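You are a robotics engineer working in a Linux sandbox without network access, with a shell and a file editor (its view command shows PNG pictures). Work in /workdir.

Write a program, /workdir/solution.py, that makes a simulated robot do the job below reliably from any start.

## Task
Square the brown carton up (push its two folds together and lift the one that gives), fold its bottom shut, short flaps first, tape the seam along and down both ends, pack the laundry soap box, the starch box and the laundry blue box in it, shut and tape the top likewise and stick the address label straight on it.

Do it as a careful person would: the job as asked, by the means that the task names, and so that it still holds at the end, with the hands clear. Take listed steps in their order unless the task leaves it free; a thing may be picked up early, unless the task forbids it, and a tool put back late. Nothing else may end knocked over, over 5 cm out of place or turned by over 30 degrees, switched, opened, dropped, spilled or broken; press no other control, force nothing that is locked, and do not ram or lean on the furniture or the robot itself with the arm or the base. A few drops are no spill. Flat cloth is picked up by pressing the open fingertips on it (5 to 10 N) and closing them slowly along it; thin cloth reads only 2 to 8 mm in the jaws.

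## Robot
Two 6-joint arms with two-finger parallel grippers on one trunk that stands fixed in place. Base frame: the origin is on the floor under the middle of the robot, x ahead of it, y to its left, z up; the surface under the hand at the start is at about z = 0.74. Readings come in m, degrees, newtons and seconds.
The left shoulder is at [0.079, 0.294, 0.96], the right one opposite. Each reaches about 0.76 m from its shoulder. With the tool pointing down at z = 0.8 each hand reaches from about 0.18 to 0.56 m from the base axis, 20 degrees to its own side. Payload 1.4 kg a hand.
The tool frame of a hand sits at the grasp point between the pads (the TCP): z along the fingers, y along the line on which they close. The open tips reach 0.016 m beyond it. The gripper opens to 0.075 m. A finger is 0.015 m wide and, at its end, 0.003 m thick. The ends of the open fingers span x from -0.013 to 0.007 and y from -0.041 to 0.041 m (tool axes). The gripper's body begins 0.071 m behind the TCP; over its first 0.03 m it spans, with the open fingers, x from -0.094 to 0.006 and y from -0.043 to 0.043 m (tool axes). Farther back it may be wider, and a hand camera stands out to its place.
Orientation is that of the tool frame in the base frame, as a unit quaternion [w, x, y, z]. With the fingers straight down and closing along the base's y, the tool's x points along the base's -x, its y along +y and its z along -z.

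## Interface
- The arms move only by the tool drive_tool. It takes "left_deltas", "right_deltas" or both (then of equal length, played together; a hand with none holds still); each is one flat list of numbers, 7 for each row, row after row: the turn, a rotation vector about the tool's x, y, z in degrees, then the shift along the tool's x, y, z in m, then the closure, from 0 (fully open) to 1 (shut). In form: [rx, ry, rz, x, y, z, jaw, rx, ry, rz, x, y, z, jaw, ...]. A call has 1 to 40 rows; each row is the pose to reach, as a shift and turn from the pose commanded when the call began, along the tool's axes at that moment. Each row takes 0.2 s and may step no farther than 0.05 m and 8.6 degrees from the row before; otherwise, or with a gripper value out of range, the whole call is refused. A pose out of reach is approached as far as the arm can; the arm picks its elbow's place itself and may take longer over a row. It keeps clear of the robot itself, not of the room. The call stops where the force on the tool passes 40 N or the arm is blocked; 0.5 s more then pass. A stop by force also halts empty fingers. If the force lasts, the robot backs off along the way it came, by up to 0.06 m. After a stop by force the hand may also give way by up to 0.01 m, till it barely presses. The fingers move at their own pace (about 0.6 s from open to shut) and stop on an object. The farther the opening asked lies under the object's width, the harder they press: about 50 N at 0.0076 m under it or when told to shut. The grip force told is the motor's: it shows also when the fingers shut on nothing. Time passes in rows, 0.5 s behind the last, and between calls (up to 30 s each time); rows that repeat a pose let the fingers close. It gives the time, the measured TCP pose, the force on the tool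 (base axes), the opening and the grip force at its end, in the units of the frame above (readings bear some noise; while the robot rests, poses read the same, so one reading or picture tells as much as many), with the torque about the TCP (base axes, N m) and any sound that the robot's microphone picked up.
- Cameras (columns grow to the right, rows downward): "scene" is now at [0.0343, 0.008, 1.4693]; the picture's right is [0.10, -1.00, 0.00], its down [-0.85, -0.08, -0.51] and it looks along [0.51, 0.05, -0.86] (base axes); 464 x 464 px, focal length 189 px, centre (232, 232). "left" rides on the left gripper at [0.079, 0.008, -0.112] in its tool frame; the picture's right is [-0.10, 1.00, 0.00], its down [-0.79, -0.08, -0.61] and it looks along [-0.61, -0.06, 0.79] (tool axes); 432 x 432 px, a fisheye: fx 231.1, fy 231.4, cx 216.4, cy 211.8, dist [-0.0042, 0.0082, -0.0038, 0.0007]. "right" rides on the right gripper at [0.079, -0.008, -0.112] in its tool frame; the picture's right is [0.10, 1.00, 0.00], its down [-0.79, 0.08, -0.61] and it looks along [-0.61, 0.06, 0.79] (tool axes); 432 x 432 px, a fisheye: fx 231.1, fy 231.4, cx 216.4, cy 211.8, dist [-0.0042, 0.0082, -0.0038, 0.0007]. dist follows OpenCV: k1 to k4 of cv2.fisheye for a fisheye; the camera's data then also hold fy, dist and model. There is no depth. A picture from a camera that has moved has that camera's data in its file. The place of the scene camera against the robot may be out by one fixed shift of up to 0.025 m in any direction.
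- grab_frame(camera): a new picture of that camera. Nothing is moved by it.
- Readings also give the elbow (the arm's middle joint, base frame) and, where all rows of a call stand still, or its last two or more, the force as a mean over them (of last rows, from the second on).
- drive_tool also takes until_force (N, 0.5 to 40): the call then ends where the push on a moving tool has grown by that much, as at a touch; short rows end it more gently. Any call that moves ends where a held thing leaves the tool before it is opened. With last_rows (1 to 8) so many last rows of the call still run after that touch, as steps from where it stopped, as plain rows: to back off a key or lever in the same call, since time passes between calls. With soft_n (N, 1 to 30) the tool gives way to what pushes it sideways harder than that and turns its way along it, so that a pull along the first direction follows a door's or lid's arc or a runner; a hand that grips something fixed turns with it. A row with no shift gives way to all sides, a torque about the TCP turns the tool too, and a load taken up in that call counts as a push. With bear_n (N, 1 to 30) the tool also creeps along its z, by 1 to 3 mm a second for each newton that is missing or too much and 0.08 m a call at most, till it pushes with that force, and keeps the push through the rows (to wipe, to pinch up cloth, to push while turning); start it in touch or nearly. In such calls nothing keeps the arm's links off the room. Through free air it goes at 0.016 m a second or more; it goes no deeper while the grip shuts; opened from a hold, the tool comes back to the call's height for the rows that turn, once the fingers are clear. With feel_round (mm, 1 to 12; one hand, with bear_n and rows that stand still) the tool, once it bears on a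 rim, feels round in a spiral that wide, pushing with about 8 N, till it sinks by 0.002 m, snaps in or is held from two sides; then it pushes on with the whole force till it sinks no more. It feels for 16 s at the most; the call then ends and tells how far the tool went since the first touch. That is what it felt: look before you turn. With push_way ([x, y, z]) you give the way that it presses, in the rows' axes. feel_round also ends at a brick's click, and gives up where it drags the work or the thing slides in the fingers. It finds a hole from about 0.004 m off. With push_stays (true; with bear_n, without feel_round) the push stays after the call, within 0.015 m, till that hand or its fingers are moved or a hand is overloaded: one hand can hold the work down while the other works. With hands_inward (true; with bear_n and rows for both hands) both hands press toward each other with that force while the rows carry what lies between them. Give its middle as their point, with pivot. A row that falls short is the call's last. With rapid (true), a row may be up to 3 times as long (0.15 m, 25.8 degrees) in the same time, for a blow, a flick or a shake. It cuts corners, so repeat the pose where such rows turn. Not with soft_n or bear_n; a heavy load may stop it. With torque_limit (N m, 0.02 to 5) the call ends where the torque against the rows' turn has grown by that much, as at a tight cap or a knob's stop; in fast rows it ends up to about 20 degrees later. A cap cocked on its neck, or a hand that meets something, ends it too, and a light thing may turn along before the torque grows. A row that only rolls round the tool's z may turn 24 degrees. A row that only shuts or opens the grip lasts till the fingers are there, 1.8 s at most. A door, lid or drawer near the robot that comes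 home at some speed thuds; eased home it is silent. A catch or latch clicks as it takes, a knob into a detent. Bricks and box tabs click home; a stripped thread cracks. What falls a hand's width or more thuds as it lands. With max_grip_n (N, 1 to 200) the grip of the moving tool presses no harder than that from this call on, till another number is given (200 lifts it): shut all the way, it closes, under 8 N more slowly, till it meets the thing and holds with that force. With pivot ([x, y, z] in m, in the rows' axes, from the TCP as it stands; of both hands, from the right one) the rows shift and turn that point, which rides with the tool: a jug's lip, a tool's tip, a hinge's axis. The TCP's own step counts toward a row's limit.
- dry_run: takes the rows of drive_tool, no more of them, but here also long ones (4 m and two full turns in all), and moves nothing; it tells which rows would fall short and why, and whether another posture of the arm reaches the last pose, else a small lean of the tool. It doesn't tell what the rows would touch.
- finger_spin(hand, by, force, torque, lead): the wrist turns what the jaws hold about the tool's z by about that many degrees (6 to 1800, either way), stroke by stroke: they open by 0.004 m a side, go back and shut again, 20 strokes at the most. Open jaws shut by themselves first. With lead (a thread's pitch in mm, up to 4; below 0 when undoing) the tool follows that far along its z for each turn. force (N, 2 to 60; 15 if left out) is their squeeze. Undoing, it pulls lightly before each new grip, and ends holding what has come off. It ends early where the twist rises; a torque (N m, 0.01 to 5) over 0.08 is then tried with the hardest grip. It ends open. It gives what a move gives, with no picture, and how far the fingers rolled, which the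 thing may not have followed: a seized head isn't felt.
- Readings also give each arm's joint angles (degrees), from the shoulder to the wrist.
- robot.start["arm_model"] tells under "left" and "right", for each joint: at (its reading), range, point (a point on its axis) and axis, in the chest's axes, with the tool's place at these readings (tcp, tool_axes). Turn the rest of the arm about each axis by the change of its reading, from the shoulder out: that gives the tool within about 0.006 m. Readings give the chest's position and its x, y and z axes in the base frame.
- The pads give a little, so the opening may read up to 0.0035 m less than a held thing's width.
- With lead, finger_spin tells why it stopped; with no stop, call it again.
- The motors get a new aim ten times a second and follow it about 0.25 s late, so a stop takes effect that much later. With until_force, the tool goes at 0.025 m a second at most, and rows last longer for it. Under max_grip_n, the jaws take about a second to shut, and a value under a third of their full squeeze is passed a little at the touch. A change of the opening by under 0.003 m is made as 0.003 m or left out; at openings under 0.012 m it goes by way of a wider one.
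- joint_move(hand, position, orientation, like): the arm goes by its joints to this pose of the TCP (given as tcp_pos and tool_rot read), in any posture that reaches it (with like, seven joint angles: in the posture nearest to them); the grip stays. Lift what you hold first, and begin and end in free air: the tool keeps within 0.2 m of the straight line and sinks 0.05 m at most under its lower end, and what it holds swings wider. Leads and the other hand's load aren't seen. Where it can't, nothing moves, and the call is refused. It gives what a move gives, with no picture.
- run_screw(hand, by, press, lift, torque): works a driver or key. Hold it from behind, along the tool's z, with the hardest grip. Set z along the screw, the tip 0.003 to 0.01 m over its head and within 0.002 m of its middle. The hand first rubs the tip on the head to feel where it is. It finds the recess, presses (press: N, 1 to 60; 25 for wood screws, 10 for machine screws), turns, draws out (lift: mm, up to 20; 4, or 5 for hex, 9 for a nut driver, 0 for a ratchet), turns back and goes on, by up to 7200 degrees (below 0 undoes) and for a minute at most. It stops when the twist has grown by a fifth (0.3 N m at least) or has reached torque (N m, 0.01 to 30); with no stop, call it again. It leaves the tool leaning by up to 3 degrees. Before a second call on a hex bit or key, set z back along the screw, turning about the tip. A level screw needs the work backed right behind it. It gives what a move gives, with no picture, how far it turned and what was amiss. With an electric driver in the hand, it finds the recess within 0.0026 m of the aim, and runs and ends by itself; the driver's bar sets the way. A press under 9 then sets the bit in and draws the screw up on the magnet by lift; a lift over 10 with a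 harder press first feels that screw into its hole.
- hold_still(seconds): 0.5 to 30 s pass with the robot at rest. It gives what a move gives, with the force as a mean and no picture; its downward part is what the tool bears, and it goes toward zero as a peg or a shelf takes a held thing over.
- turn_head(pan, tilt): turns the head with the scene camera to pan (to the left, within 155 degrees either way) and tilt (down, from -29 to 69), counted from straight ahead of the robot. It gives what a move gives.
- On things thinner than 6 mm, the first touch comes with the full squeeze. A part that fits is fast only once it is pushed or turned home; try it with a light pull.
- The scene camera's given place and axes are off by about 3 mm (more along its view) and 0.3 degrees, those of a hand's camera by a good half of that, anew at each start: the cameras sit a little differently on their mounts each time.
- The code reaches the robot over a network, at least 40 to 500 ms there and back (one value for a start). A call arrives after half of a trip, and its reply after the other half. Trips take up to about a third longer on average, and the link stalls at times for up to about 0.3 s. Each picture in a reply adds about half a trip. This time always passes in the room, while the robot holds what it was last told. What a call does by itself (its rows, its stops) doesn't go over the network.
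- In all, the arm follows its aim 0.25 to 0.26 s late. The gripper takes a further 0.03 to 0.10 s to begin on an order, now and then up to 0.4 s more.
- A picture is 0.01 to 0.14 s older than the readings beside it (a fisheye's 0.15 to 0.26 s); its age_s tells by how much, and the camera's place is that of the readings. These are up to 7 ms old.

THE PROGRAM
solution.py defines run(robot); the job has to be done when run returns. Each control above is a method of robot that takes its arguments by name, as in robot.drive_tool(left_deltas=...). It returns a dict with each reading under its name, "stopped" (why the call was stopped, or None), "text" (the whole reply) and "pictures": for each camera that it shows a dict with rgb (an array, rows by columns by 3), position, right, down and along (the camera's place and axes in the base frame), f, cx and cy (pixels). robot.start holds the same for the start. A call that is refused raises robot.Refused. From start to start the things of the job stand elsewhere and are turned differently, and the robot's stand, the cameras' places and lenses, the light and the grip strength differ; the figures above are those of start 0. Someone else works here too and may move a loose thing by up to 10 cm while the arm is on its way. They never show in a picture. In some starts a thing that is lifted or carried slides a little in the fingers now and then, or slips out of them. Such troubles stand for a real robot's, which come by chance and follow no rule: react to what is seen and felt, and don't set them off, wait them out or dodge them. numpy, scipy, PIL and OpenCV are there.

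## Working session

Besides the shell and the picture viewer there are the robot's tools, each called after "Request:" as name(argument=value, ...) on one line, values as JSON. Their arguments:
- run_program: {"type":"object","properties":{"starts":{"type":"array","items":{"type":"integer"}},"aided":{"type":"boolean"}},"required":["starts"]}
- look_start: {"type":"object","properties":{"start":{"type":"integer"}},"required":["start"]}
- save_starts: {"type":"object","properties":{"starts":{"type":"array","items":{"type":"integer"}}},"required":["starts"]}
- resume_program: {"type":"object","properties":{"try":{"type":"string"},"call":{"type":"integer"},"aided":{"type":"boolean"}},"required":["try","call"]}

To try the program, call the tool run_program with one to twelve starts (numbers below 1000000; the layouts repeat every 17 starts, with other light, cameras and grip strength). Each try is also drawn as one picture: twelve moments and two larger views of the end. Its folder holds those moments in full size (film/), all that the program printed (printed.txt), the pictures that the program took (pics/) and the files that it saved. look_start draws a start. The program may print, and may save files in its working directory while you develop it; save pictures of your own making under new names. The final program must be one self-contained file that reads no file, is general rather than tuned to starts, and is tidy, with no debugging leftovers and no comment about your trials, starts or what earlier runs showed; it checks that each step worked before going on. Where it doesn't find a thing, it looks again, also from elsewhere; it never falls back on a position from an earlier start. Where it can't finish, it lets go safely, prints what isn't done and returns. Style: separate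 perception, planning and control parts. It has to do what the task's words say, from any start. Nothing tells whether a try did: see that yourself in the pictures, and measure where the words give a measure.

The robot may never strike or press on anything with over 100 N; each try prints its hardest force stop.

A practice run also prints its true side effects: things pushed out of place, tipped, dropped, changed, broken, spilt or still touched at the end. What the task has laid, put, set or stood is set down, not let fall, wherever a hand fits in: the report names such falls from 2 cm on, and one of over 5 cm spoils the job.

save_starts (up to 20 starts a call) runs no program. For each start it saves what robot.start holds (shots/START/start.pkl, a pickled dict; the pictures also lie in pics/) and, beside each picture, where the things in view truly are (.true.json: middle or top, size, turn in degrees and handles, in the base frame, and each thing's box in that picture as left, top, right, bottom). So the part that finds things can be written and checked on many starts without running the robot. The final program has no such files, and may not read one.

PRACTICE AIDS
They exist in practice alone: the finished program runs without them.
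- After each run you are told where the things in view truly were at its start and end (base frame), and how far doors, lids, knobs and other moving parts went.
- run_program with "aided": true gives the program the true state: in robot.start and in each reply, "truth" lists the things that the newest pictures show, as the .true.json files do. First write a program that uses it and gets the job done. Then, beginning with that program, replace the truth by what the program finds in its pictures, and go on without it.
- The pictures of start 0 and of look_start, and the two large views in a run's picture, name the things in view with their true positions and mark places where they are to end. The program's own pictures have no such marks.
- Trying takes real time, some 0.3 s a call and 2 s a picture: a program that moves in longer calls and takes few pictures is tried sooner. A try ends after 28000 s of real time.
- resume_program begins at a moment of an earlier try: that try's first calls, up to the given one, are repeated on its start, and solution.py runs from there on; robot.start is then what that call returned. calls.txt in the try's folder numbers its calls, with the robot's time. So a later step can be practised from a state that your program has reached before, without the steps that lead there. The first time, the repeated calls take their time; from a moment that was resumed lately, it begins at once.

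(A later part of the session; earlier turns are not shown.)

```bash
cd /workdir; cat lib/70_job.py
```

```text
# ============================================================================
# The job
# ============================================================================

HEAD_POSES = ((-10, 50), (-40, 52), (25, 52), (-10, 66))
OVERBEND = 137   # the carton is pushed so far past square that it springs back to square
FOLD_FORCE = ((2.5, 7), (3.5, 11), (5, 15), (7, 18), (10, 18), (15, 16), (21, 12.5), (30, 9), (45, 8.5))   # the carton's angle and the push
BOX_GRIP = 25

# The way of the gun's roller in the seam's frame: x, z, the gun's lean, and the push along x and z
TAPE_ON = ((0.135, -0.04, 12, 0, 0), (0.128, -0.04, 11, 0, 0), (0.116, -0.04, 10, -4, 0), (0.116, -0.012, 10, -4, 0), (0.114, 0.018, 11, -1, 0),
           (0.102, 0.018, 12, 0, 0), (0.09, 0.016, 13, 0, 0), (0.085, 0.012, 13, 0, -5), (0.07, 0.012, 15, 0, -8), (0.05, 0.012, 17, 0, -10),
           (0.025, 0.012, 19, 0, -10))
TAPE_ALONG = ((0, 0.012, 25, 0, -10), (-0.025, 0.012, 30, 0, -10), (-0.048, 0.012, 35, 0, -10), (-0.066, 0.012, 40, 0, -9), (-0.08, 0.012, 44, 0, -7),
              (-0.09, 0.012, 47, 0, -5))
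TAPE_DOWN = ((-0.098, 0.012, 50, 0, -3), (-0.106, 0.013, 53, 0, -1), (-0.116, 0.01, 56, 0, 0), (-0.121, 0, 57, 0, 0), (-0.119, -0.008, 57, 1, 0),
             (-0.116, -0.01, 57, 4, 0), (-0.116, -0.025, 56, 5, 0), (-0.116, -0.04, 55, 5, 0), (-0.116, -0.055, 53, 5, 0))
TAPE_CUT = ((-0.116, -0.06, 48, 5, 0), (-0.117, -0.06, 42, 5, 0), (-0.12, -0.06, 36, 6, 0), (-0.123, -0.06, 30, 6, 0))


class Job:
    def __init__(self, robot):
        self.scene = Scene(robot.start)
        self.hands = Hands(robot, self.scene)
        self.gun_home = self.gun_rest = self.work_pose = None

    # ---- Looking ----

    def park(self, *arms):
        for arm in arms:
            pose = Pose((0.12, 0.52 * arm.side, 1.0), pointing(60 * arm.side, 0))
            if arm.pose.gap(pose)[0] > 0.04:
                self.hands.travel(arm, pose)

    def survey(self, wanted):
        """Finds the things afresh with the arms out of the way, turning the head if some are not seen."""
        scene = self.scene
        self.park(*sorted(scene.arms, key=lambda arm: -arm.side * arm.pose.p[1]))
        for turns, (pan, tilt) in enumerate(HEAD_POSES):
            self.hands.call("turn_head", pan=pan, tilt=tilt)
            wanted = scene.discover(self.hands.picture(), wanted)
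            if not wanted:
                break
        if turns:
            self.hands.call("turn_head", pan=HEAD_POSES[0][0], tilt=HEAD_POSES[0][1])
        missing = [thing.name for thing in wanted if thing is not scene.leaflet]
        if missing:
            raise Failed("can't find the " + " and the ".join(missing))

    def sight(self, thing, arm=None, doubt=0.005):
        """Looks at a thing through an arm's camera or the scene camera, and makes sure that it is where it should be."""
        self.scene.belief.loosen(thing, 0.7 * GRIPPED if thing.holder else RESTING * doubt)
        count, share = self.hands.look(arm)[thing]
        if count < 10 or share < 0.45:
            raise Failed(f"the {thing.name} is not where it should be")

    # ---- Taking and putting ----

    def take(self, arm, thing, grip, width, force):
        hands = self.hands
        hands.travel(arm, (thing.pose * grip).backed(0.07), min(width + 0.03, FULL_OPENING))
        self.sight(thing, arm, 0.012)
        hands.move(arm, (thing.pose * grip).backed(0.035), speed=0.12)
        self.sight(thing, arm)
        hands.settle({arm: (thing.pose * grip).backed(0.03)}, 0.003)
        hands.move(arm, thing.pose * grip)
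        hands.settle({arm: thing.pose * grip}, 0.003)
        hands.grip(arm, 0, force)
        if abs(arm.opening - width) > 0.005:
            raise Failed(f"the hand has not got hold of the {thing.name}")
        self.scene.hold(thing, arm)
        hands.move(arm, arm.pose.shifted(0.06 * Z))
        self.sight(thing, arm)

    def lower(self, thing, pose, clearance):
        """Sets a held thing down at `pose` from above, and lets go of it."""
        arm, hands = thing.holder, self.hands
        grip = thing.local.inv()
        hands.move(arm, pose.shifted(0.012 * Z) * grip)
        hands.settle({arm: pose.shifted(0.012 * Z) * grip}, 0.003)
        hands.move(arm, Stop(pose * grip, loads=[(-(thing.weight + 1) * Z, pose.p)]), speed=0.04)
        self.scene.put(thing, pose, 0.005)
        hands.grip(arm, arm.opening + clearance)
        hands.move(arm, (pose * grip).backed(0.07), speed=0.12)

    def set_down(self, thing, pose):
        arm = thing.holder
        self.hands.travel(arm, pose.shifted(0.05 * Z) * thing.local.inv())
        self.sight(thing, arm)
        self.lower(thing, pose, 0.025)
        self.sight(thing, arm)

    def feel_table(self, poses, level):
        """Sets shut fingertips on the table below {arm: pose}; returns how far over `level` each seems to stand there."""
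        def height(pose):
            return pose(TIP_CORNERS)[:, 2].min() - level

        poses = {arm: pose.shifted(-height(pose) * Z) for arm, pose in poses.items()}
        self.hands.settle({arm: pose.shifted(0.005 * Z) for arm, pose in poses.items()}, 0.002)
        for arm, pose in poses.items():
            self.hands.touch(arm, pose.shifted(-0.007 * Z))
        heights = {arm: np.clip(height(arm.pose), -0.004, 0.004) for arm in poses}
        self.hands.follow({arm: [pose.shifted((heights[arm] + 0.006) * Z)] for arm, pose in poses.items()})
        return heights

    def pinch_flap(self, arm):
        if self.hands.jaw[arm] > 0:
            self.hands.grip(arm, 0)
        if not 0.0012 < arm.opening < 0.008:
            raise Failed("the hand has not got hold of the flap")

    def move_gun(self, goals):
        gun = self.scene.gun
        choice = plan_gun_move(self.scene, goals)
        grip, goal = choice.plan
        self.take(choice.arm, gun, grip, HANDLE.size[1], FULL_GRIP)
        self.set_down(gun, goal)

    # ---- The steps ----

    def find_things(self):
        self.survey(list(self.scene.marks))

    def ready_gun(self):
        """The gun goes to a place beside the work, turned so that it can be taken the right way round for taping."""
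        self.gun_home = self.gun_home or self.scene.gun.pose
        self.move_gun(gun_rests(self.scene))
        self.gun_rest = self.scene.gun.pose

    def square(self):
        scene, hands, carton = self.scene, self.hands, self.scene.carton
        left, right = scene.arms
        *choices, shift = plan_squaring(scene, OVERBEND)
        at, ground = {choice.arm: choice.plan for choice in choices}, {}

        def stop(arm, angle, force, up=0.0, down=0.0):
            """The left finger stays low till the carton gives; the right one closes the gap to it."""
            low = at[left](angle, 0.002, ground[left] + np.interp(angle, (15, 28, 75, 90), (0.0005, 0.009, 0.009, 0.003)))
            high = at[right](angle, -0.006, ground[right] + up)
            way = unit(low[1] - high[1])
            if arm is left:
                return Stop(low[0], loads=[(-min(force, 18) * way * (1, 1, 0) - force / 4 * (angle < 12) * Z, low[1])])
            return Stop(high[0], loads=[(force * way - down * Z, high[1])])

        def push(*stages):
            hands.follow({arm: [stop(arm, *stage) for stage in stages] for arm in scene.arms}, speed=0.06, spin=15)
            return norm(left.pose(TIP) - right.pose(TIP))

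        for arm in scene.arms:
            hands.travel(arm, at[arm](FLAT, 0.015, 0.045)[0], 0)
            self.sight(carton, arm, 0.012)
        for effort, up in ((1.0, 0.003), (1.15, 0.005), (1.25, 0.0015)):
            hands.follow({arm: [at[arm](FLAT, 0.012, 0.012)[0]] for arm in scene.arms})
            for arm in scene.arms:
                self.sight(carton, arm, 0.003)
            ground = self.feel_table({arm: at[arm](FLAT, 0.012)[0] for arm in scene.arms}, carton.pose.p[2] - carton.height)
            hands.settle({left: at[left](FLAT, 0.004, ground[left] + 0.003)[0], right: at[right](FLAT, 0.006, ground[right] + up)[0]}, 0.0012)
            span = push((FLAT, 0, up), (FLAT, 4, up))
            SPY.say('touch', ground[left], ground[right], span, *(1000 * (arm.pose(TIP) - at[arm](FLAT)[0](TIP)) @ carton.pose.R for arm in scene.arms))  # DEV
            stages = [(angle, effort * force, up) for angle, force in FOLD_FORCE]
            push(*stages[:5])
            if span - push(*stages[5:]) > 0.012:
                break
            push((20, 5, up), (FLAT, 5, up + 0.004), (FLAT, 0, up + 0.004))
            hands.follow({arm: [at[arm](FLAT, 0.008, 0.012)[0]] for arm in scene.arms})
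        else:
            raise Failed("the carton doesn't open")
        push((60, 8.5), (75, 8), (85, 6), (90, 5))

        def bend(angle, down):
            return stop(right, angle, max(0, 3 - abs(angle - 92) / 10), 0, down)

        hands.move(right, bend(92, 8), speed=0.05, spin=12)
        hands.move(left, at[left](90, 0.02, 0.01)[0], at[left](90, 0.04, 0.04)[0])
        bends = [bend(angle, np.interp(angle, (100, 140), (8, 4))) for angle in np.linspace(100, OVERBEND, 6)]
        returns = [bend(angle, 2) for angle in np.linspace(OVERBEND - 10, 95, 5)]
        returns += [at[right](88, -0.002)[0], at[right](80, 0.04, 0.03)[0]]
        scene.put(carton, carton.pose * Pose(shift + 0.005 * X), 0.008)
        scene.expect(SQUARE, 92, 4)
        self.park(left)
        hands.move(right, *bends, speed=0.07, spin=12)
        hands.move(right, *returns, speed=0.07, spin=12)
        scene.expect(SQUARE, 80, 7)
        self.sight(carton, None, 0.01)
        if abs(carton.square - 90) > 22:
            raise Failed("the carton is not square")

    def stand_up(self, end):
        """Stands the lying carton up at the place of work, with that end up."""
        scene, hands, carton = self.scene, self.hands, self.scene.carton
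        choice = plan_work_place(scene, end, plan_turn)
        arm, turn, wall = choice.arm, choice.plan, upper_wall(carton)
        self.park(*(other for other in scene.arms if other is not arm))
        hands.travel(arm, turn.entry(-0.02)[0], FULL_OPENING)
        self.sight(carton, arm, 0.012)
        hands.settle({arm: turn.entry(-0.015)[0]}, 0.004)
        hands.move(arm, turn.entry(0.04)[0])
        hands.move(arm, Stop(turn.entry(0.04)[1], 0.02), speed=0.04)
        self.pinch_flap(arm)
        self.work_pose = turn.goal
        hands.move(arm, *turn.poses[:-1], speed=0.1)
        hands.move(arm, turn.poses[-1], speed=0.04)
        scene.put(carton, turn.goal, 0.012)
        scene.expect(carton.slot(end, wall), -5, 6)
        scene.expect(SQUARE, carton.square, 8 if end == BOTTOM else 0.5)
        hands.grip(arm, 0.03)
        hands.move(arm, turn.poses[-1].backed(0.06), speed=0.12)
        self.park(arm)
        self.sight(carton)

    def fold_short(self, end, wall):
        scene, hands, carton = self.scene, self.hands, self.scene.carton
        choice = plan_stroke(scene, end, wall)
        arm, at = choice.arm, choice.plan
        self.park(*(other for other in scene.arms if other is not arm))
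        angles = [angle for angle in STROKE[:None if end == BOTTOM else -2] if angle > carton.angle(end, wall) - 15]
        hands.travel(arm, at(angles[0])[0].shifted(0.025 * Z), 0)
        self.sight(carton, arm, 0.01)
        hands.settle({arm: at(angles[0])[0].shifted(0.015 * Z)}, 0.003)
        hands.move(arm, *(Stop(pose, loads=[load]) for pose, load in map(at, angles)), speed=0.06, spin=20)
        hands.move(arm, *(at(angle)[0].shifted(up * Z) for angle, up in ((90, 0.005), (60, 0.02), (50, 0.06))), speed=0.1)
        scene.expect(carton.slot(end, wall), 70, 10)
        scene.reshape(np.clip(carton.square, 87, 93), 3 if end == BOTTOM else 0.5)
        self.sight(carton, arm, 0.015)
        if carton.angle(end, wall) < 55:
            raise Failed("a short flap has not stayed folded")

    def take_flap(self, at, end, wall):
        """The left hand pinches a long flap; returns the flap's angle."""
        hands, carton, left = self.hands, self.scene.carton, self.scene.left
        hands.travel(left, at(carton.angle(end, wall)).backed(0.05), 0.04)
        self.sight(carton, left, 0.01)
        angle = carton.angle(end, wall)
        hands.settle({left: at(angle).backed(0.035)}, 0.003)
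        hands.move(left, at(angle))
        hands.settle({left: at(angle)}, 0.002)
        self.pinch_flap(left)
        return angle

    def bend_flap(self, at, end, wall, angles, down):
        """The pinching hand folds a long flap, and presses down so that the carton doesn't tip."""
        carton, stops = self.scene.carton, []
        for angle in angles:
            flap = carton.pose * carton.flap(end, wall, angle)
            force = flap.y * crease_moment(wall, angle) / 0.056
            stops.append(Stop(at(angle), loads=[(force, flap(0.056 * Z)), (-force, flap.p), (-down * (0.1 + angle / 80) * Z, (flap.p + at(angle).p) / 2)]))
        self.hands.move(self.scene.left, *stops, spin=25)
        self.pinch_flap(self.scene.left)
        self.scene.expect(carton.slot(end, wall), angles[-1], 3)

    def fold_long(self, end):
        """The first long flap is folded over the held short ones and then held down while the second is folded."""
        scene, hands, carton = self.scene, self.hands, self.scene.carton
        left, right = scene.arms
        first, second = long_walls(carton)
        first_pinch, second_pinch, holding, pressing = plan_long_flaps(scene, end)

        def pressed(angle):
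            pose, point = pressing.plan(angle)
            return Stop(pose, loads=[(-crease_moment(first, angle) / (0.05 * sin(angle)) * Z, point)])

        self.park(right)
        at = first_pinch.plan
        start = self.take_flap(at, end, first)
        if start < HALF_SHUT - 10:
            hands.travel(right, holding.plan(0.09), FULL_OPENING)
            self.sight(carton, right)
            hands.move(right, holding.plan(0.04))
            hands.settle({right: holding.plan(0.035)}, 0.002)
            hands.move(right, *(Stop(holding.plan(up), loads=[(-force * Z, holding.plan(up)(TIP))]) for up, force in ((0.015, 3), (0, 9))), speed=0.05)
            self.bend_flap(at, end, first, np.linspace(start, HALF_SHUT, 4)[1:], 4)
            hands.move(right, holding.plan(0.02), holding.plan(0.09))
        last = first_pinch.values["last"]
        self.bend_flap(at, end, first, np.linspace(max(start, HALF_SHUT), last, 4)[1:], 4)
        for wall in SHORT_WALLS:
            scene.expect(carton.slot(end, wall), 88, 3)
        hands.travel(right, pressing.plan(last, 0.035)[0], 0)
        self.sight(carton, right)
        hands.settle({right: pressing.plan(last, 0.015)[0]}, 0.003)
        hands.move(right, pressed(last), speed=0.05)
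        hands.move(left, Stop(at(last), 0.012), at(last).backed(0.05))
        hands.move(right, pressed(89), speed=0.05)
        scene.expect(carton.slot(end, first), 88, 3)
        at = second_pinch.plan
        start = self.take_flap(at, end, second)
        self.bend_flap(at, end, second, [*np.linspace(start, second_pinch.values["last"], 6)[1:], 60, HALF_SHUT], 2)
        hands.move(right, *(pressing.plan(angle, up)[0] for angle, up in ((75, 0), (55, 0.003), (HALF_SHUT, 0.04))))
        way = [carton.pose.toward(self.work_pose, t) * carton.pose.inv() * at(HALF_SHUT) for t in (0.25, 0.5, 0.75, 1)]
        hands.move(left, *way, spin=20)
        hands.grip(left, 0.02)
        hands.move(left, way[-1].backed(0.05), speed=0.12)
        scene.put(carton, self.work_pose, 0.006)
        for wall, angle in ((first, 43), (second, 37)):
            scene.expect(carton.slot(end, wall), angle, 7)
        self.sight(carton, left)
        if min(carton.angle(end, wall) for wall in LONG_WALLS) < 22:
            raise Failed("a long flap has not stayed folded")

    def press_seam(self, end):
        scene, hands, carton = self.scene, self.hands, self.scene.carton
        left, at = scene.left, plan_pincer(scene, end).plan
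        hands.travel(left, at(0, 0.035)[0], FULL_OPENING)
        self.sight(carton, left, 0.01)
        hands.settle({left: at(0, 0.02)[0]}, 0.002)
        stops = []
        for progress in np.linspace(0, 1, 6):
            pose, point, opening = at(progress)
            stops.append(Stop(pose, opening, [(-24 * progress * Z, point)]))
        hands.move(left, *stops, speed=0.04)
        for wall in range(4):
            scene.expect(carton.slot(end, wall), 90, 2)
        scene.reshape(90, 1)
        hands.look(left)

    def roll(self, end, way, fix):
        """Takes the gun's roller along a way. `fix` is the shift that keeps it on that way where it doesn't press."""
        scene, hands, gun = self.scene, self.hands, self.scene.gun
        for x, z, lean, *push in way:
            seam, force = seam_of(scene.carton, end), vec(push[0], 0, push[1])
            pose = gun_at(seam, x, z, lean).shifted(seam.R @ fix)
            hands.move(scene.right, Stop(pose * gun.local.inv(), loads=[(seam.R @ force, pose(ROLLER))]), speed=0.04, spin=20)
            if "snap" in hands.heard:
                return True
            scene.belief.loosen(gun, 0.15 * GRIPPED)
            hands.look(scene.right)
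            error = vec(x, 0, z) - seam_of(scene.carton, end).inv()(gun.pose(ROLLER))
            fix[:] = np.clip(fix + 0.6 * error * (np.abs(force) < 2.5), -0.02, 0.02)
            SPY.roller((x, z, lean), scene, end, fix)  # DEV
        return False

    def tape(self, end):
        scene, hands, carton, gun = self.scene, self.hands, self.scene.carton, self.scene.gun
        left, right = scene.arms
        self.take(right, gun, TAPING_GRIP, HANDLE.size[1], FULL_GRIP)
        self.press_seam(end)
        hands.travel(right, gun_at(seam_of(carton, end), *GUN_KEYS[0]).shifted(0.02 * seam_of(carton, end).x) * gun.local.inv())
        self.sight(gun, right)
        fix = np.zeros(3)
        self.roll(end, TAPE_ON, fix)
        hands.move(left, left.pose.shifted(0.03 * Z), left.pose.shifted(0.03 * Z).backed(0.04))
        anchor = plan_anchor(scene, end).plan
        hands.travel(left, anchor.shifted(0.03 * Z), 0)
        hands.move(left, anchor, Stop(anchor, loads=[(-14 * Z, anchor(TIP))]), speed=0.04)
        cut = self.roll(end, TAPE_ALONG + TAPE_DOWN + TAPE_CUT, fix)
        away = gun.pose.shifted(-0.03 * seam_of(carton, end).x)
        hands.move(right, away * gun.local.inv(), away.shifted(0.1 * Z) * gun.local.inv())
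        hands.move(left, anchor.shifted(0.05 * Z))
        self.park(left)
        self.set_down(gun, self.gun_rest)
        if not cut:
            raise Failed("the tape has not been cut")
        for wall in LONG_WALLS:
            scene.expect(carton.slot(end, wall), 87, 10)
        self.sight(carton, None, 0.01)
        if min(carton.angle(end, wall) for wall in LONG_WALLS) < 75:
            raise Failed("the tape doesn't hold the flaps")
        for wall in range(4):
            scene.expect(carton.slot(end, wall), 90, 0.3)
        for arm in scene.arms:
            seam = seam_of(carton, end)
            hands.travel(arm, plan_view(scene, arm, seam(vec(-arm.side * LENGTH / 2, 0, -0.02)), yaw_of(-arm.side * seam.x), 35).plan, 0)
            self.sight(carton, arm)
        self.park(*scene.arms)

    def lay_over(self):
        """Lays the carton with its taped bottom up on a side."""
        scene, hands, carton = self.scene, self.hands, self.scene.carton
        way, choices = plan_squeeze(scene)
        at = {choice.arm: choice.plan for choice in choices}
        for arm in scene.arms:
            hands.travel(arm, at[arm](0, 0.03), 0)
            self.sight(carton, arm, 0.008)
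        way[0], last = carton.pose, len(way) - 1
        hands.settle({arm: at[arm](0, 0.012) for arm in at}, 0.002)

        def held(arm, index):
            tip = at[arm](index)(TIP)
            return Stop(at[arm](index), loads=[(9 * unit(at[arm](index, -0.01)(TIP) - tip) + 0.4 * Z, tip)])

        hands.follow({arm: [at[arm](0), held(arm, 0)] for arm in at}, speed=0.04)
        hands.follow({arm: [held(arm, index) for index in range(1, last + 1)] for arm in at}, speed=0.06, spin=20)
        hands.follow({arm: [at[arm](last), at[arm](last, 0.03)] for arm in at}, speed=0.05)
        scene.put(carton, way[last], 0.012)
        self.park(*scene.arms)
        self.sight(carton)

    def hand_on(self, box):
        choice = plan_handing_on(self.scene, box)
        self.park(*(other for other in self.scene.arms if other is not choice.arm))
        self.take(choice.arm, box, choice.plan.grip, choice.plan.width, BOX_GRIP)
        self.set_down(box, choice.plan.goal())

    def pack(self, box):
        scene, hands, carton = self.scene, self.hands, self.scene.carton
        choice = plan_packing(scene, box, box.pose, scene.arms)
        if choice.cost > 22:
            self.hand_on(box)
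            choice = need(plan_packing(scene, box, box.pose, scene.arms), f"pack the {box.name}")
        arm, carry = choice.arm, choice.plan

        def at(t):
            return carry.above().toward(carry.goal(), t) * grip

        self.park(*(other for other in scene.arms if other is not arm))
        self.take(arm, box, carry.grip, carry.width, BOX_GRIP)
        hands.travel(arm, carry.above() * box.local.inv())
        self.sight(carton, arm, 0.01)
        grip = box.local.inv()
        hands.move(arm, at(0.25), at(0.5), speed=0.1)
        self.sight(box, arm)
        grip = box.local.inv()
        hands.settle({arm: at(0.5)}, 0.002)
        hands.move(arm, at(0.75), at(1), speed=0.06)
        hands.grip(arm, arm.opening + 0.008)
        scene.put(box, Pose((*box.pose.p[:2], TABLE_Z + 2 * CARD + box.height), rot(Z, yaw_of(box.pose.x))), 0.005)
        hands.move(arm, *map(at, (0.75, 0.5, 0.25, 0)), speed=0.12)
        hands.look(arm)
        box.found = False

    def stick_label(self):
        scene, hands, carton, feeder = self.scene, self.hands, self.scene.carton, self.scene.feeder
        left, right = scene.arms
        grip = plan_label(scene).plan

        def taking(*shift):
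            return feeder.pose * LABEL.pose * Pose(shift) * grip

        def laying(*shift):
            return label_place(carton) * Pose(shift) * grip

        self.park(right)
        hands.travel(left, taking(0, -0.04, 0), 0.026)
        self.sight(feeder, left, 0.012)
        hands.settle({left: taking(0, -0.025, 0)}, 0.002)
        self.sight(feeder, left, 0.002)
        hands.move(left, taking(0, 0, 0), speed=0.04)
        hands.settle({left: taking(0, 0, 0)}, 0.0015)
        hands.grip(left, 0)
        hands.move(left, *(taking(0, y, z) for y, z in ((-0.005, 0.01), (-0.02, 0.03), (-0.05, 0.06), (-0.03, 0.14))), speed=0.03)
        hands.look(left)
        hands.travel(left, laying(0, 0.008, 0.08))
        self.sight(carton, left, 0.008)
        hands.settle({left: laying(0, 0.008, 0.07)}, 0.0015)
        hands.move(left, *(laying(0, y, z) for y, z in ((0.007, 0.045), (0.003, 0.025), (0, 0.01), (0, 0))), speed=0.03)
        spots = [(cost, label_place(carton)(vec(0, y, 0))) for cost, y in ranked(1.0, 0.025, 0.04, 0.01)]
        press = plan_touch(scene, right, spots, left.body()).plan
        hands.travel(right, press.shifted(0.03 * Z), 0)
        hands.move(right, press, Stop(press, loads=[(-7 * Z, press(TIP))]), speed=0.04)
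        hands.move(left, Stop(laying(0, 0, 0.004), 0.014), speed=0.01)
        hands.move(left, laying(0, -0.03, 0.004), laying(0, -0.05, 0.05), speed=0.04)
        self.park(left)
        dabs = []
        for x, y in ((0, 0), (-0.022, -0.04), (0.022, -0.04), (0.022, 0.04), (-0.022, 0.04)):
            dab = tip_on(label_place(carton)(vec(x, y, 0)), press.R)
            dabs += [dab.shifted(0.02 * Z), Stop(dab, loads=[(-6 * Z, dab(TIP))]), dab.shifted(0.02 * Z)]
        hands.move(right, press.shifted(0.02 * Z), *dabs)
        hands.move(right, right.pose.shifted(0.06 * Z))
        hands.look(right)

    def put_gun_back(self):
        self.move_gun([(0, self.gun_home)])
        self.park(*self.scene.arms)

    def steps(self):
        def shutting(end, name):
            return [*((f"fold a short flap of the {name}", partial(self.fold_short, end, wall)) for wall in SHORT_WALLS),
                    (f"fold the long flaps of the {name}", partial(self.fold_long, end)), (f"tape the {name}", partial(self.tape, end))]

        return [("find the things", self.find_things), ("get the tape gun ready", self.ready_gun), ("square the carton up", self.square),
                ("stand the carton bottom up", partial(self.stand_up, BOTTOM)), *shutting(BOTTOM, "bottom"),
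                ("lay the carton over", self.lay_over), ("stand the carton top up", partial(self.stand_up, TOP)),
                *((f"pack the {box.name}", partial(self.pack, box)) for box in self.scene.boxes), *shutting(TOP, "top"),
                ("stick the label on", self.stick_label), ("put the tape gun back", self.put_gun_back)]
```

```bash
cd /workdir; cat lib/60_control.py lib/45_scene.py lib/99_dev.py
```

```text
# ============================================================================
# Control
# ============================================================================

ROW_TIME, MAX_ROWS = 0.2, 40
FULL_GRIP = 200
MAX_TRIM = vec(0.8, 1.2, 1.2, 4, 3, 3)
Stop = namedtuple("Stop", "pose opening loads", defaults=(None, ()))


class Hands:
    """Takes the hands through true poses, allowing for their soft joints, and takes the pictures."""

    def __init__(self, robot, scene):
        self.robot, self.scene = robot, scene
        self.aim = {arm: arm.reading for arm in scene.arms}   # the commanded pose
        self.jaw = {arm: arm.opening for arm in scene.arms}
        self.trim = {arm: np.zeros(6) for arm in scene.arms}   # by how much the joints come to rest short of the command
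        self.give = {arm: np.zeros(6) for arm in scene.arms}   # the part of the command that bears loads
        self.heard = ""

    def call(self, name, **arguments):
        try:
            reply = getattr(self.robot, name)(**arguments)
        except self.robot.Refused as refusal:
            raise Failed(f"{name} was refused: {refusal}") from refusal
        if "left_tcp_pos" in reply:
            self.scene.read(reply)
        self.heard = " ".join(re.findall(r"heard: (.*)", reply["text"]))
        return reply

    def picture(self, arm=None):
        camera = arm.name if arm else "scene"
        return View(self.call("grab_frame", camera=camera)["pictures"][camera])

    def look(self, arm=None):
        return self.scene.absorb(self.picture(arm), arm)

    def wait(self, seconds):
        self.call("hold_still", seconds=seconds)

    def play(self, rows, **options):
        """Plays rows {arm: [(commanded pose, opening), ...]}."""
        for first in range(0, len(next(iter(rows.values()))), MAX_ROWS):
            deltas = {}
            for arm, steps in rows.items():
                back, steps = self.aim[arm].inv(), steps[first:first + MAX_ROWS]
                table = [(*rotvec(back.R @ pose.R), *back(pose.p), np.clip(1 - opening / FULL_OPENING, 0, 1)) for pose, opening in steps]
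                deltas[arm.name + "_deltas"] = np.round(table, 5).ravel().tolist()
            reply = self.call("drive_tool", **deltas, **options)
            short = any(float(shift) > 0.008 or float(turn) > 4 for shift, turn in re.findall(r"short by ([\d.]+) m and ([\d.]+) deg", reply["text"]))
            for arm, steps in rows.items():
                self.aim[arm], self.jaw[arm] = steps[first:first + MAX_ROWS][-1]
                if reply["stopped"] or short:
                    self.aim[arm], self.trim[arm], self.give[arm] = arm.reading, np.zeros(6), np.zeros(6)
            if reply["stopped"] and "until_force" in options:
                return
            if reply["stopped"] or short:
                raise Failed(f"a move was stopped: {reply['stopped'] or 'out of reach'}")

    def command(self, arm, stop):
        """The joints to command for a stop."""
        joints = arm.solve(arm.eased(stop.pose))[0]
        weights = [(thing.weight * Z, stop.pose(thing.local.p)) for thing in self.scene.held_by(arm)]
        self.give[arm] = arm.give(joints, [*stop.loads, *weights])
        return np.clip(joints + self.give[arm] + self.trim[arm], JOINT_LOW + 0.5, JOINT_HIGH - 0.5)

    def follow(self, paths, speed=0.08, spin=30.0, **options):
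        """Moves hands together along {arm: [pose or Stop, ...]}, in straight pieces."""
        rows = {arm: [(self.aim[arm], self.jaw[arm])] for arm in paths}
        for stops in zip(*paths.values()):
            stops = {arm: stop if isinstance(stop, Stop) else Stop(stop) for arm, stop in zip(paths, stops)}
            goals = {arm: arm.reading_at(self.command(arm, stop)) for arm, stop in stops.items()}
            shift, turn = np.max([rows[arm][-1][0].gap(goals[arm]) for arm in paths], axis=0)
            count = max(1, math.ceil(max(shift / speed, turn / spin) / ROW_TIME))
            for arm, stop in stops.items():
                pose, opening = rows[arm][-1]
                change = 0.0 if stop.opening is None else stop.opening - opening
                rows[arm] += [(pose.toward(goals[arm], t), opening + t * change) for t in np.arange(1, count + 1) / count]
        self.play({arm: steps[1:] + steps[-1:] for arm, steps in rows.items()}, **options)

    def move(self, arm, *stops, **options):
        self.follow({arm: stops}, **options)

    def touch(self, arm, pose):
        """Creeps toward a pose till the hand meets something."""
        trim = self.trim[arm]
        self.move(arm, pose, speed=0.006, until_force=8)
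        self.trim[arm] = trim

    def grip(self, arm, opening, force=FULL_GRIP):
        self.play({arm: [(self.aim[arm], opening)]}, max_grip_n=force)

    def rest(self, arm):
        """In free air: learns by how much the arm has stopped short."""
        self.trim[arm] = np.clip(arm.joints_read(self.aim[arm]) - arm.joints - self.give[arm], -MAX_TRIM, MAX_TRIM)

    def settle(self, poses, tolerance=0.0015):
        """In free air: brings the hands' fingertips to {arm: pose} exactly."""
        for _ in range(3):
            for arm in poses:
                self.rest(arm)
            paths = {arm: [pose] for arm, pose in poses.items() if norm(arm.pose(TIP) - pose(TIP)) > tolerance}
            if not paths:
                return
            self.follow(paths)

    def travel(self, arm, pose, opening=None, without=()):
        """Takes a hand to a pose through free air."""
        opening = self.jaw[arm] if opening is None else opening
        loads = [carried(thing.local, thing.balls()) for thing in self.scene.held_by(arm)]
        hand = np.vstack([hand_balls(arm.opening), *(loads or [hand_balls(opening)])])
        room = Room.of(self.scene, arm, without)
        goal, margin = arm.solve(arm.eased(pose))

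        def gap_at(joints):
            return room.gap(arm.balls(joints, hand))

        way = margin > 0 and gap_at(goal) > -0.012 and find_way([arm.joints, *escapes(arm, arm.pose)], [goal, *escapes(arm, pose)], gap_at)
        if not way:
            raise Failed(f"the {arm.name} hand finds no clear way")
        postures = np.vstack([way[0], *(joint_line(a, b, 2.0)[1:] for a, b in zip(way, way[1:]))])
        postures += np.linspace(arm.joints_read(self.aim[arm]) - way[0], self.command(arm, Stop(pose)) - goal, len(postures))
        poses = [arm.reading_at(joints) for joints in postures]
        elapsed = np.cumsum([0] + [max(np.divide(a.gap(b), (0.23, 40))) + 1e-6 for a, b in zip(poses, poses[1:])])
        progress = np.linspace(0, 1, 2 + int(elapsed[-1] / ROW_TIME))[1:]
        postures = np.column_stack([np.interp(progress * elapsed[-1], elapsed, column) for column in postures.T])
        rows = [(arm.reading_at(joints), self.jaw[arm] + t * (opening - self.jaw[arm])) for joints, t in zip(postures, progress)]
        self.play({arm: rows + rows[-1:]})
        self.rest(arm)


RESTING = vec(1, 1, 0, 0, 0, 600)   # how a thing on the table can stray, for each metre of doubt
GRIPPED = vec(0.003, 0.004, 0.002, 1.5, 4, 3)   # how a thing can sit in a hand, in the tool's axes


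class Scene:
    """All that is known of the room, kept up to date from pictures."""

    def __init__(self, start):
        self.arms = self.left, self.right = Arm("left"), Arm("right")
        self.mount = Mount()
        self.carton, self.gun, self.feeder, self.leaflet = Carton(), tape_gun(), label_feeder(), leaflet()
        self.boxes = [packet("laundry soap box", (0.085, 0.048, 0.030), GREEN), packet("starch box", (0.075, 0.046, 0.036), RED),
                      packet("laundry blue box", (0.060, 0.042, 0.034), BLUE)]
        self.marks = {self.leaflet: WHITE, self.gun: ORANGE, self.carton: BROWN, self.feeder: WHITE,
                      **{box: box.parts()[0].colour for box in self.boxes}}
        self.table = None
        self.doubted = set()
        self.belief = Belief([self.mount, *self.arms, *self.marks])
        for unknown in (self.mount, *self.arms):
            self.belief.renew(unknown, unknown.SPREAD)
        self.read(start)
        self.lens = {arm: arm.reading.inv() * View(start["pictures"][arm.name]).given for arm in self.arms}
        self.seen_from = {arm: arm.reading for arm in self.arms}

    def read(self, reply):
        for arm in self.arms:
            turn = Rotation.from_quat(np.roll(reply[arm.name + "_tool_rot"], -1)).as_matrix()
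            arm.reading, arm.opening = Pose(reply[arm.name + "_tcp_pos"], turn), reply[arm.name + "_opening"]

    def things(self):
        return [thing for thing in self.marks if thing.found]

    def held_by(self, arm):
        return [thing for thing in self.marks if thing.holder is arm]

    def put(self, thing, pose, doubt):
        thing.put(pose)
        thing.found = True
        self.doubted.discard(thing)
        self.belief.renew(thing, RESTING * doubt + vec(0, 0, 0.0005, 0.1, 0.1, 0))

    def hold(self, thing, arm):
        thing.put(thing.pose, arm)
        self.belief.renew(thing, GRIPPED)

    def expect(self, slot, angle, doubt):
        """Tells what an angle of the carton should now be."""
        self.carton.values[slot] = angle
        self.belief.renew(self.carton, [doubt], slot)

    def reshape(self, angle, doubt):
        """Tells that the carton is now opened by that angle, with its middle where it was."""
        carton, middle = self.carton, self.carton.middle()
        self.expect(SQUARE, angle, doubt)
        self.put(carton, carton.pose.shifted(middle - carton.middle()), 0.003)

    def bodies(self):
        return np.vstack([arm.body() for arm in self.arms])

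    def absorb(self, view, arm=None):
        """Learns from a view of the scene camera or of an arm's camera, but not from things that are not where they should be.

        Returns for each thing how much of its border is in view and the share of it that was found.
        """
        if arm:
            arm.reading = view.given * self.lens[arm].inv()
        for moved in (other for other in self.arms if other is arm or self.held_by(other)):
            shift, turn = moved.reading.gap(self.seen_from[moved])
            self.seen_from[moved] = moved.reading
            self.belief.loosen(moved, moved.DRIFT * min(1.5, 0.4 + shift / 0.15 + turn / 40))

        def learn(things):
            return self.belief.update(view, arm or self.mount, lambda: arm.pose * self.lens[arm] if arm else self.mount.true(view.given), things, self.bodies)

        before, seen = self.belief.snapshot(), learn(self.things())
        strays = {thing for thing, (count, share) in seen.items() if count >= 20 and share < 0.3}
        self.doubted = strays | {thing for thing in self.doubted if seen.get(thing, (0,))[0] < 20}
        if strays:
            self.belief.restore(before)
            if len(strays) < len(seen):
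                seen.update(learn([thing for thing in seen if thing not in strays]))
        return seen

    def imagine(self, pose, angles):
        """The same scene with a squared carton at `pose` whose flaps {(end, wall): angle} are folded."""
        scene, carton = copy.copy(self), Carton()
        carton.put(pose)
        carton.found, carton.values[SQUARE] = True, 90
        for flap, angle in angles.items():
            carton.values[carton.slot(*flap)] = angle
        scene.carton, scene.marks = carton, {carton if thing is self.carton else thing: colour for thing, colour in self.marks.items()}
        return scene

    def discover(self, view, wanted):
        """Searches a view of the scene camera for the table and the wanted things; returns those that it doesn't show."""
        view.pose = self.mount.true(view.given)
        self.table = self.table or find_table(view)
        if self.table is None:
            return wanted
        pixels = np.moveaxis(np.mgrid[:view.rgb.shape[0]:4, :view.rgb.shape[1]:4][::-1], 0, -1) + 1.5
        behind = view.hidden(view.on_level(pixels, TABLE_Z).reshape(-1, 3), self.bodies()).reshape(pixels.shape[:2])
        behind = np.kron(behind, np.ones((4, 4), bool))[:view.rgb.shape[0], :view.rgb.shape[1]]
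        for thing in wanted:
            thing.found = False
        for thing in (thing for thing in self.marks if thing in wanted):
            taken = paint(view, [block for other in self.things() for block in other.blocks() if thing is not self.carton]) >= 0
            pose = search(view, thing, self.marks[thing], self.table, behind | ndimage.binary_dilation(taken, iterations=2))
            if pose:
                self.put(thing, pose, 0.012)
        seen = self.absorb(view)
        for thing in wanted:
            thing.found = thing.found and seen[thing][1] > 0.3
        return [thing for thing in wanted if not thing.found]


# ---- development only ----
import pickle, time, os, io, base64, zlib, traceback
np.set_printoptions(precision=3, suppress=True, linewidth=200)
def freeze(o):
    class P(pickle.Pickler):
        def persistent_id(s, o):
            if isinstance(o, Spy): return '@robot'
            if isinstance(o, type) and globals().get(o.__name__) is o and o.__module__ == Pose.__module__: return o.__name__
    b = io.BytesIO(); P(b, 2).dump(o); return zlib.compress(b.getvalue())
def thaw(b, robot=None):
    u = pickle.Unpickler(io.BytesIO(zlib.decompress(b))); u.persistent_load = lambda n: robot if n == '@robot' else globals()[n]
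    return u.load()
def r_(v, k=0): return ' '.join(f'{x:.{k}f}' for x in np.ravel(v))
class Spy:
    def __init__(s, robot):
        s.r, s.start, s.Refused, s.n, s.job = robot, robot.start, robot.Refused, 0, None
        s.truth = {}; s.seen = {}; s.note(robot.start); s.f = open('log.txt', 'w'); s.t0 = time.time(); s.time = 0; s.was = ()
        for d in 'ks': os.makedirs(d, exist_ok=True)
    def note(s, rep):
        if rep.get('truth'): s.seen = {t['name']: t for t in rep['truth']}; s.truth.update(s.seen)
    def __getattr__(s, name):
        def call(**kw):
            s.n += 1; rep = getattr(s.r, name)(**kw); s.note(rep); s.time = rep.get('time_s', s.time)
            if name == 'grab_frame':
                c = kw['camera']; s.pic = dict(rep['pictures'][c]); s.camera = c; return rep
            line = f"{s.n} t{s.time:.0f} {name[:5]} " + ' '.join(f"{k[0].upper()}{len(v) // 7}" if k.endswith('deltas') else f'{k}={v}' for k, v in kw.items())
            for h in ('left', 'right'):
                if h + '_deltas' in kw: line += f" {h[0].upper()}[{r_(rep[h + '_tcp_pos'], 3)} F {r_(rep[h + '_force'])} o{rep[h + '_opening'] * 1000:.1f}]"
            known = ('time_s', 'left_', 'right_', 'chest', 'head pan', 'left joints allow', 'right joints allow', 'taken', 'stops so far')
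            extra = [l for l in rep.get('text', '').split('\n') if not l.startswith(known)]
            a = s.angles(); a, s.was = ' '.join(x for x in a.split('|') if x not in s.was), a.split('|')
            s.f.write(line + ' ' + a + (' !! ' + ' | '.join(extra) if extra else '') + '\n'); s.f.flush(); return rep
        return call
    def say(s, *a): s.f.write(f'{s.n} # ' + ' '.join(str(x) for x in a) + '\n'); s.f.flush()
    def roller(s, aim, scene, end, fix):
        T = s.truth; F = seam_of(scene.carton, end); G = scene.gun.pose; t, c = T['blue tape gun'], T['brown carton']
        def res(w):
            R = from_rotvec(w) @ G.R
            return np.r_[(R @ vec(-0.0928, -0.017, 0) - np.subtract(t['handles'][0], t['centre'])) * 1000, np.degrees(np.arccos(R[2, 2])) - t['tilt'], 0.15 * w]
        from scipy.optimize import least_squares
        w = least_squares(res, np.zeros(3)).x; P = Pose(t['centre'], from_rotvec(w) @ G.R)
        W = scene.carton.pose * scene.carton.wall(FRONT)[0]; E = F.shifted(c['centre'] - W.p).turned(rot(Z, wrap(c['yaw'] - yaw_of(W.x), 180)), vec(*c['centre']))
        g = E.R.T @ P.R
        s.say('roll', r_(np.multiply(aim, (1000, 1000, 1))), '| bel', r_(F.inv()(G(ROLLER)) * 1000), '| true', r_(E.inv()(P(ROLLER)) * 1000), 'L', r_(np.degrees(np.arcsin(g[0, 0]))), 'ax', r_(np.degrees(g[::2, 2])), '| fix', r_(fix * 1000),
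              'grip', r_(rotvec(scene.gun.local.R @ TAPING_GRIP.R)))
    def angles(s):
        T = s.truth
        if 'brown carton' not in T: return ''
        g = lambda n: f"{T[n]['now']:.0f}" if n in T else '?'
        fl = lambda e: ','.join(g(f'brown carton {w} {e} flap') for w in ('left', 'back', 'right', 'front')); t = T['brown carton']
        return f"sq{g('brown carton left wall')}|B{fl('bottom')}|T{fl('top')}|@{r_(t['centre'], 3)} y{t['yaw']:.0f} t{t['tilt']:.0f}".replace('-0,', '0,').replace(',-0', ',0')
def spy_on(S):
    absorb, play = Scene.absorb, Hands.play
    def absorbing(scene, view, arm=None):
        pickle.dump(dict(S.pic, truth=list(S.seen.values()), scene=freeze(scene)), open(f'k/{S.n:03d}_{S.camera}.pkl', 'wb'))
        t = time.time(); seen = absorb(scene, view, arm); out = []
        for th, (n, share) in seen.items():
            T = S.seen.get({'tape gun': 'blue tape gun', 'carton': 'brown carton'}.get(th.name, th.name)); p = th.pose * th.wall(FRONT)[0] if th is scene.carton else th.pose
            if n >= 10 and (share < 0.5 or th.holder or th is scene.carton or np.linalg.norm(p.p - view.pose.p) < 0.26): out.append(f"{th.name.split()[-1 if 'box' not in th.name else -2]} {n}/{share:.2f}" + (f" [{r_((p.p - T['centre']) * 1000)}]" if T else ''))
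        S.f.write(f"{S.n} look {S.camera} {' '.join(out)} A {r_(scene.carton.values[6:]).replace('-0', '0')}\n")
        im = cv2.resize(np.uint8(view.rgb), None, fx=1.5, fy=1.5, interpolation=cv2.INTER_CUBIC); o = getattr(view, 'outline', None)
        if o is not None:
            for p, m, b in zip(view.project(o.points([t.blocks() for t in o.things])), view.matched, o.border):
                cv2.circle(im, tuple(int(v * 16) for v in (p + 0.5) * 1.5 - 0.5), 14, ((0, 255, 255) if b else (255, 255, 0)) if m > 0.5 else (255, 0, 0) if b else (255, 0, 255), -1, cv2.LINE_AA, 4)
        cv2.imwrite(f'k/{S.n:03d}.jpg', im[..., ::-1]); return seen
    def playing(hands, rows, **options):
        before = {arm: arm.joints for arm in rows}; play(hands, rows, **options)
        for arm, steps in rows.items():
            J = [arm.joints_read(p) for p, _ in steps[-6:]]
            open('lag.txt', 'a').write(f"{S.n} {arm.side} {r_(arm.joints, 2)} {r_(J[-1] - arm.joints, 2)} {r_(J[-1] - J[0], 2)} {r_(hands.give[arm], 2)}\n")
    Scene.absorb, Hands.play = absorbing, playing
    for name in [n for n in globals() if n.startswith('plan_')]:
        def told(*a, f=globals()[name], name=name, **k):
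            top = not S.busy; S.busy = True; t = time.time()
            try: r = f(*a, **k)
            finally: S.busy = not top
            cs = [r] if isinstance(r, Choice) else [c for x in r for c in (x if isinstance(x, list) else [x]) if isinstance(c, Choice)]
            if top and name == 'plan_work_place': S.say('goal', r.plan.goal.p, round(yaw_of(r.plan.goal.x)))
            if top: S.say(name, *[f"{c.arm and c.arm.name} c{c.cost:.1f} " + ' '.join(f'{k}={v:.3g}' for k, v in (c.values or {}).items() if np.isscalar(v)) for c in cs], f'({time.time() - t:.0f}s)')
            return r
        globals()[name] = told
def run(robot):
    S = Spy(robot); S.busy = False; first = 0; st = robot.start
    if SAVED and st['time_s'] > 1:
        off = lambda s: abs(s[3] - st['time_s']) / 1000 + sum(norm(a.reading.p - st[a.name + '_tcp_pos']) for a in s[2].scene.arms)
        best = min(((*thaw(base64.b64decode(b), S), t) for t, b in SAVED), key=off); S.n, first, job, _ = best; S.say('state off', round(off(best), 4))
    else: job = Job(S)
    spy_on(S); globals()['SPY'] = S
    if 'experiment' in globals():
        try: return experiment(job)
        except Exception as e: return S.say('FAILED', repr(e), traceback.format_exc())
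    for index, (name, step) in list(enumerate(job.steps()))[first:LAST + 1]:
        open(f's/{index}', 'wb').write(freeze((S.n, index, job))); open('s/index', 'a').write(f'{index} {S.n} {S.time:.1f}\n')
        S.say('=====', index, name, f'real {time.time() - S.t0:.0f}')
        globals()['MAX_ROWS'] = 3 if index in FINE else 40
        try: job.attempt(step) if RETRY else step()
        except Exception as e:
            S.say('FAILED', repr(e), traceback.format_exc() if not isinstance(e, Failed) else ''); print('FAILED', index, name, e)
            for c in ('scene', 'left', 'right'): cv2.imwrite(f'k/end_{c}.jpg', np.asarray(S.grab_frame(camera=c)['pictures'][c]['rgb'])[..., ::-1])
            return
    open(f's/{index + 1}', 'wb').write(freeze((S.n, index + 1, job))); open('s/index', 'a').write(f'{index + 1} {S.n} {S.time:.1f}\n')
    S.say('===== end', f'real {time.time() - S.t0:.0f}'); print('done', index)
```

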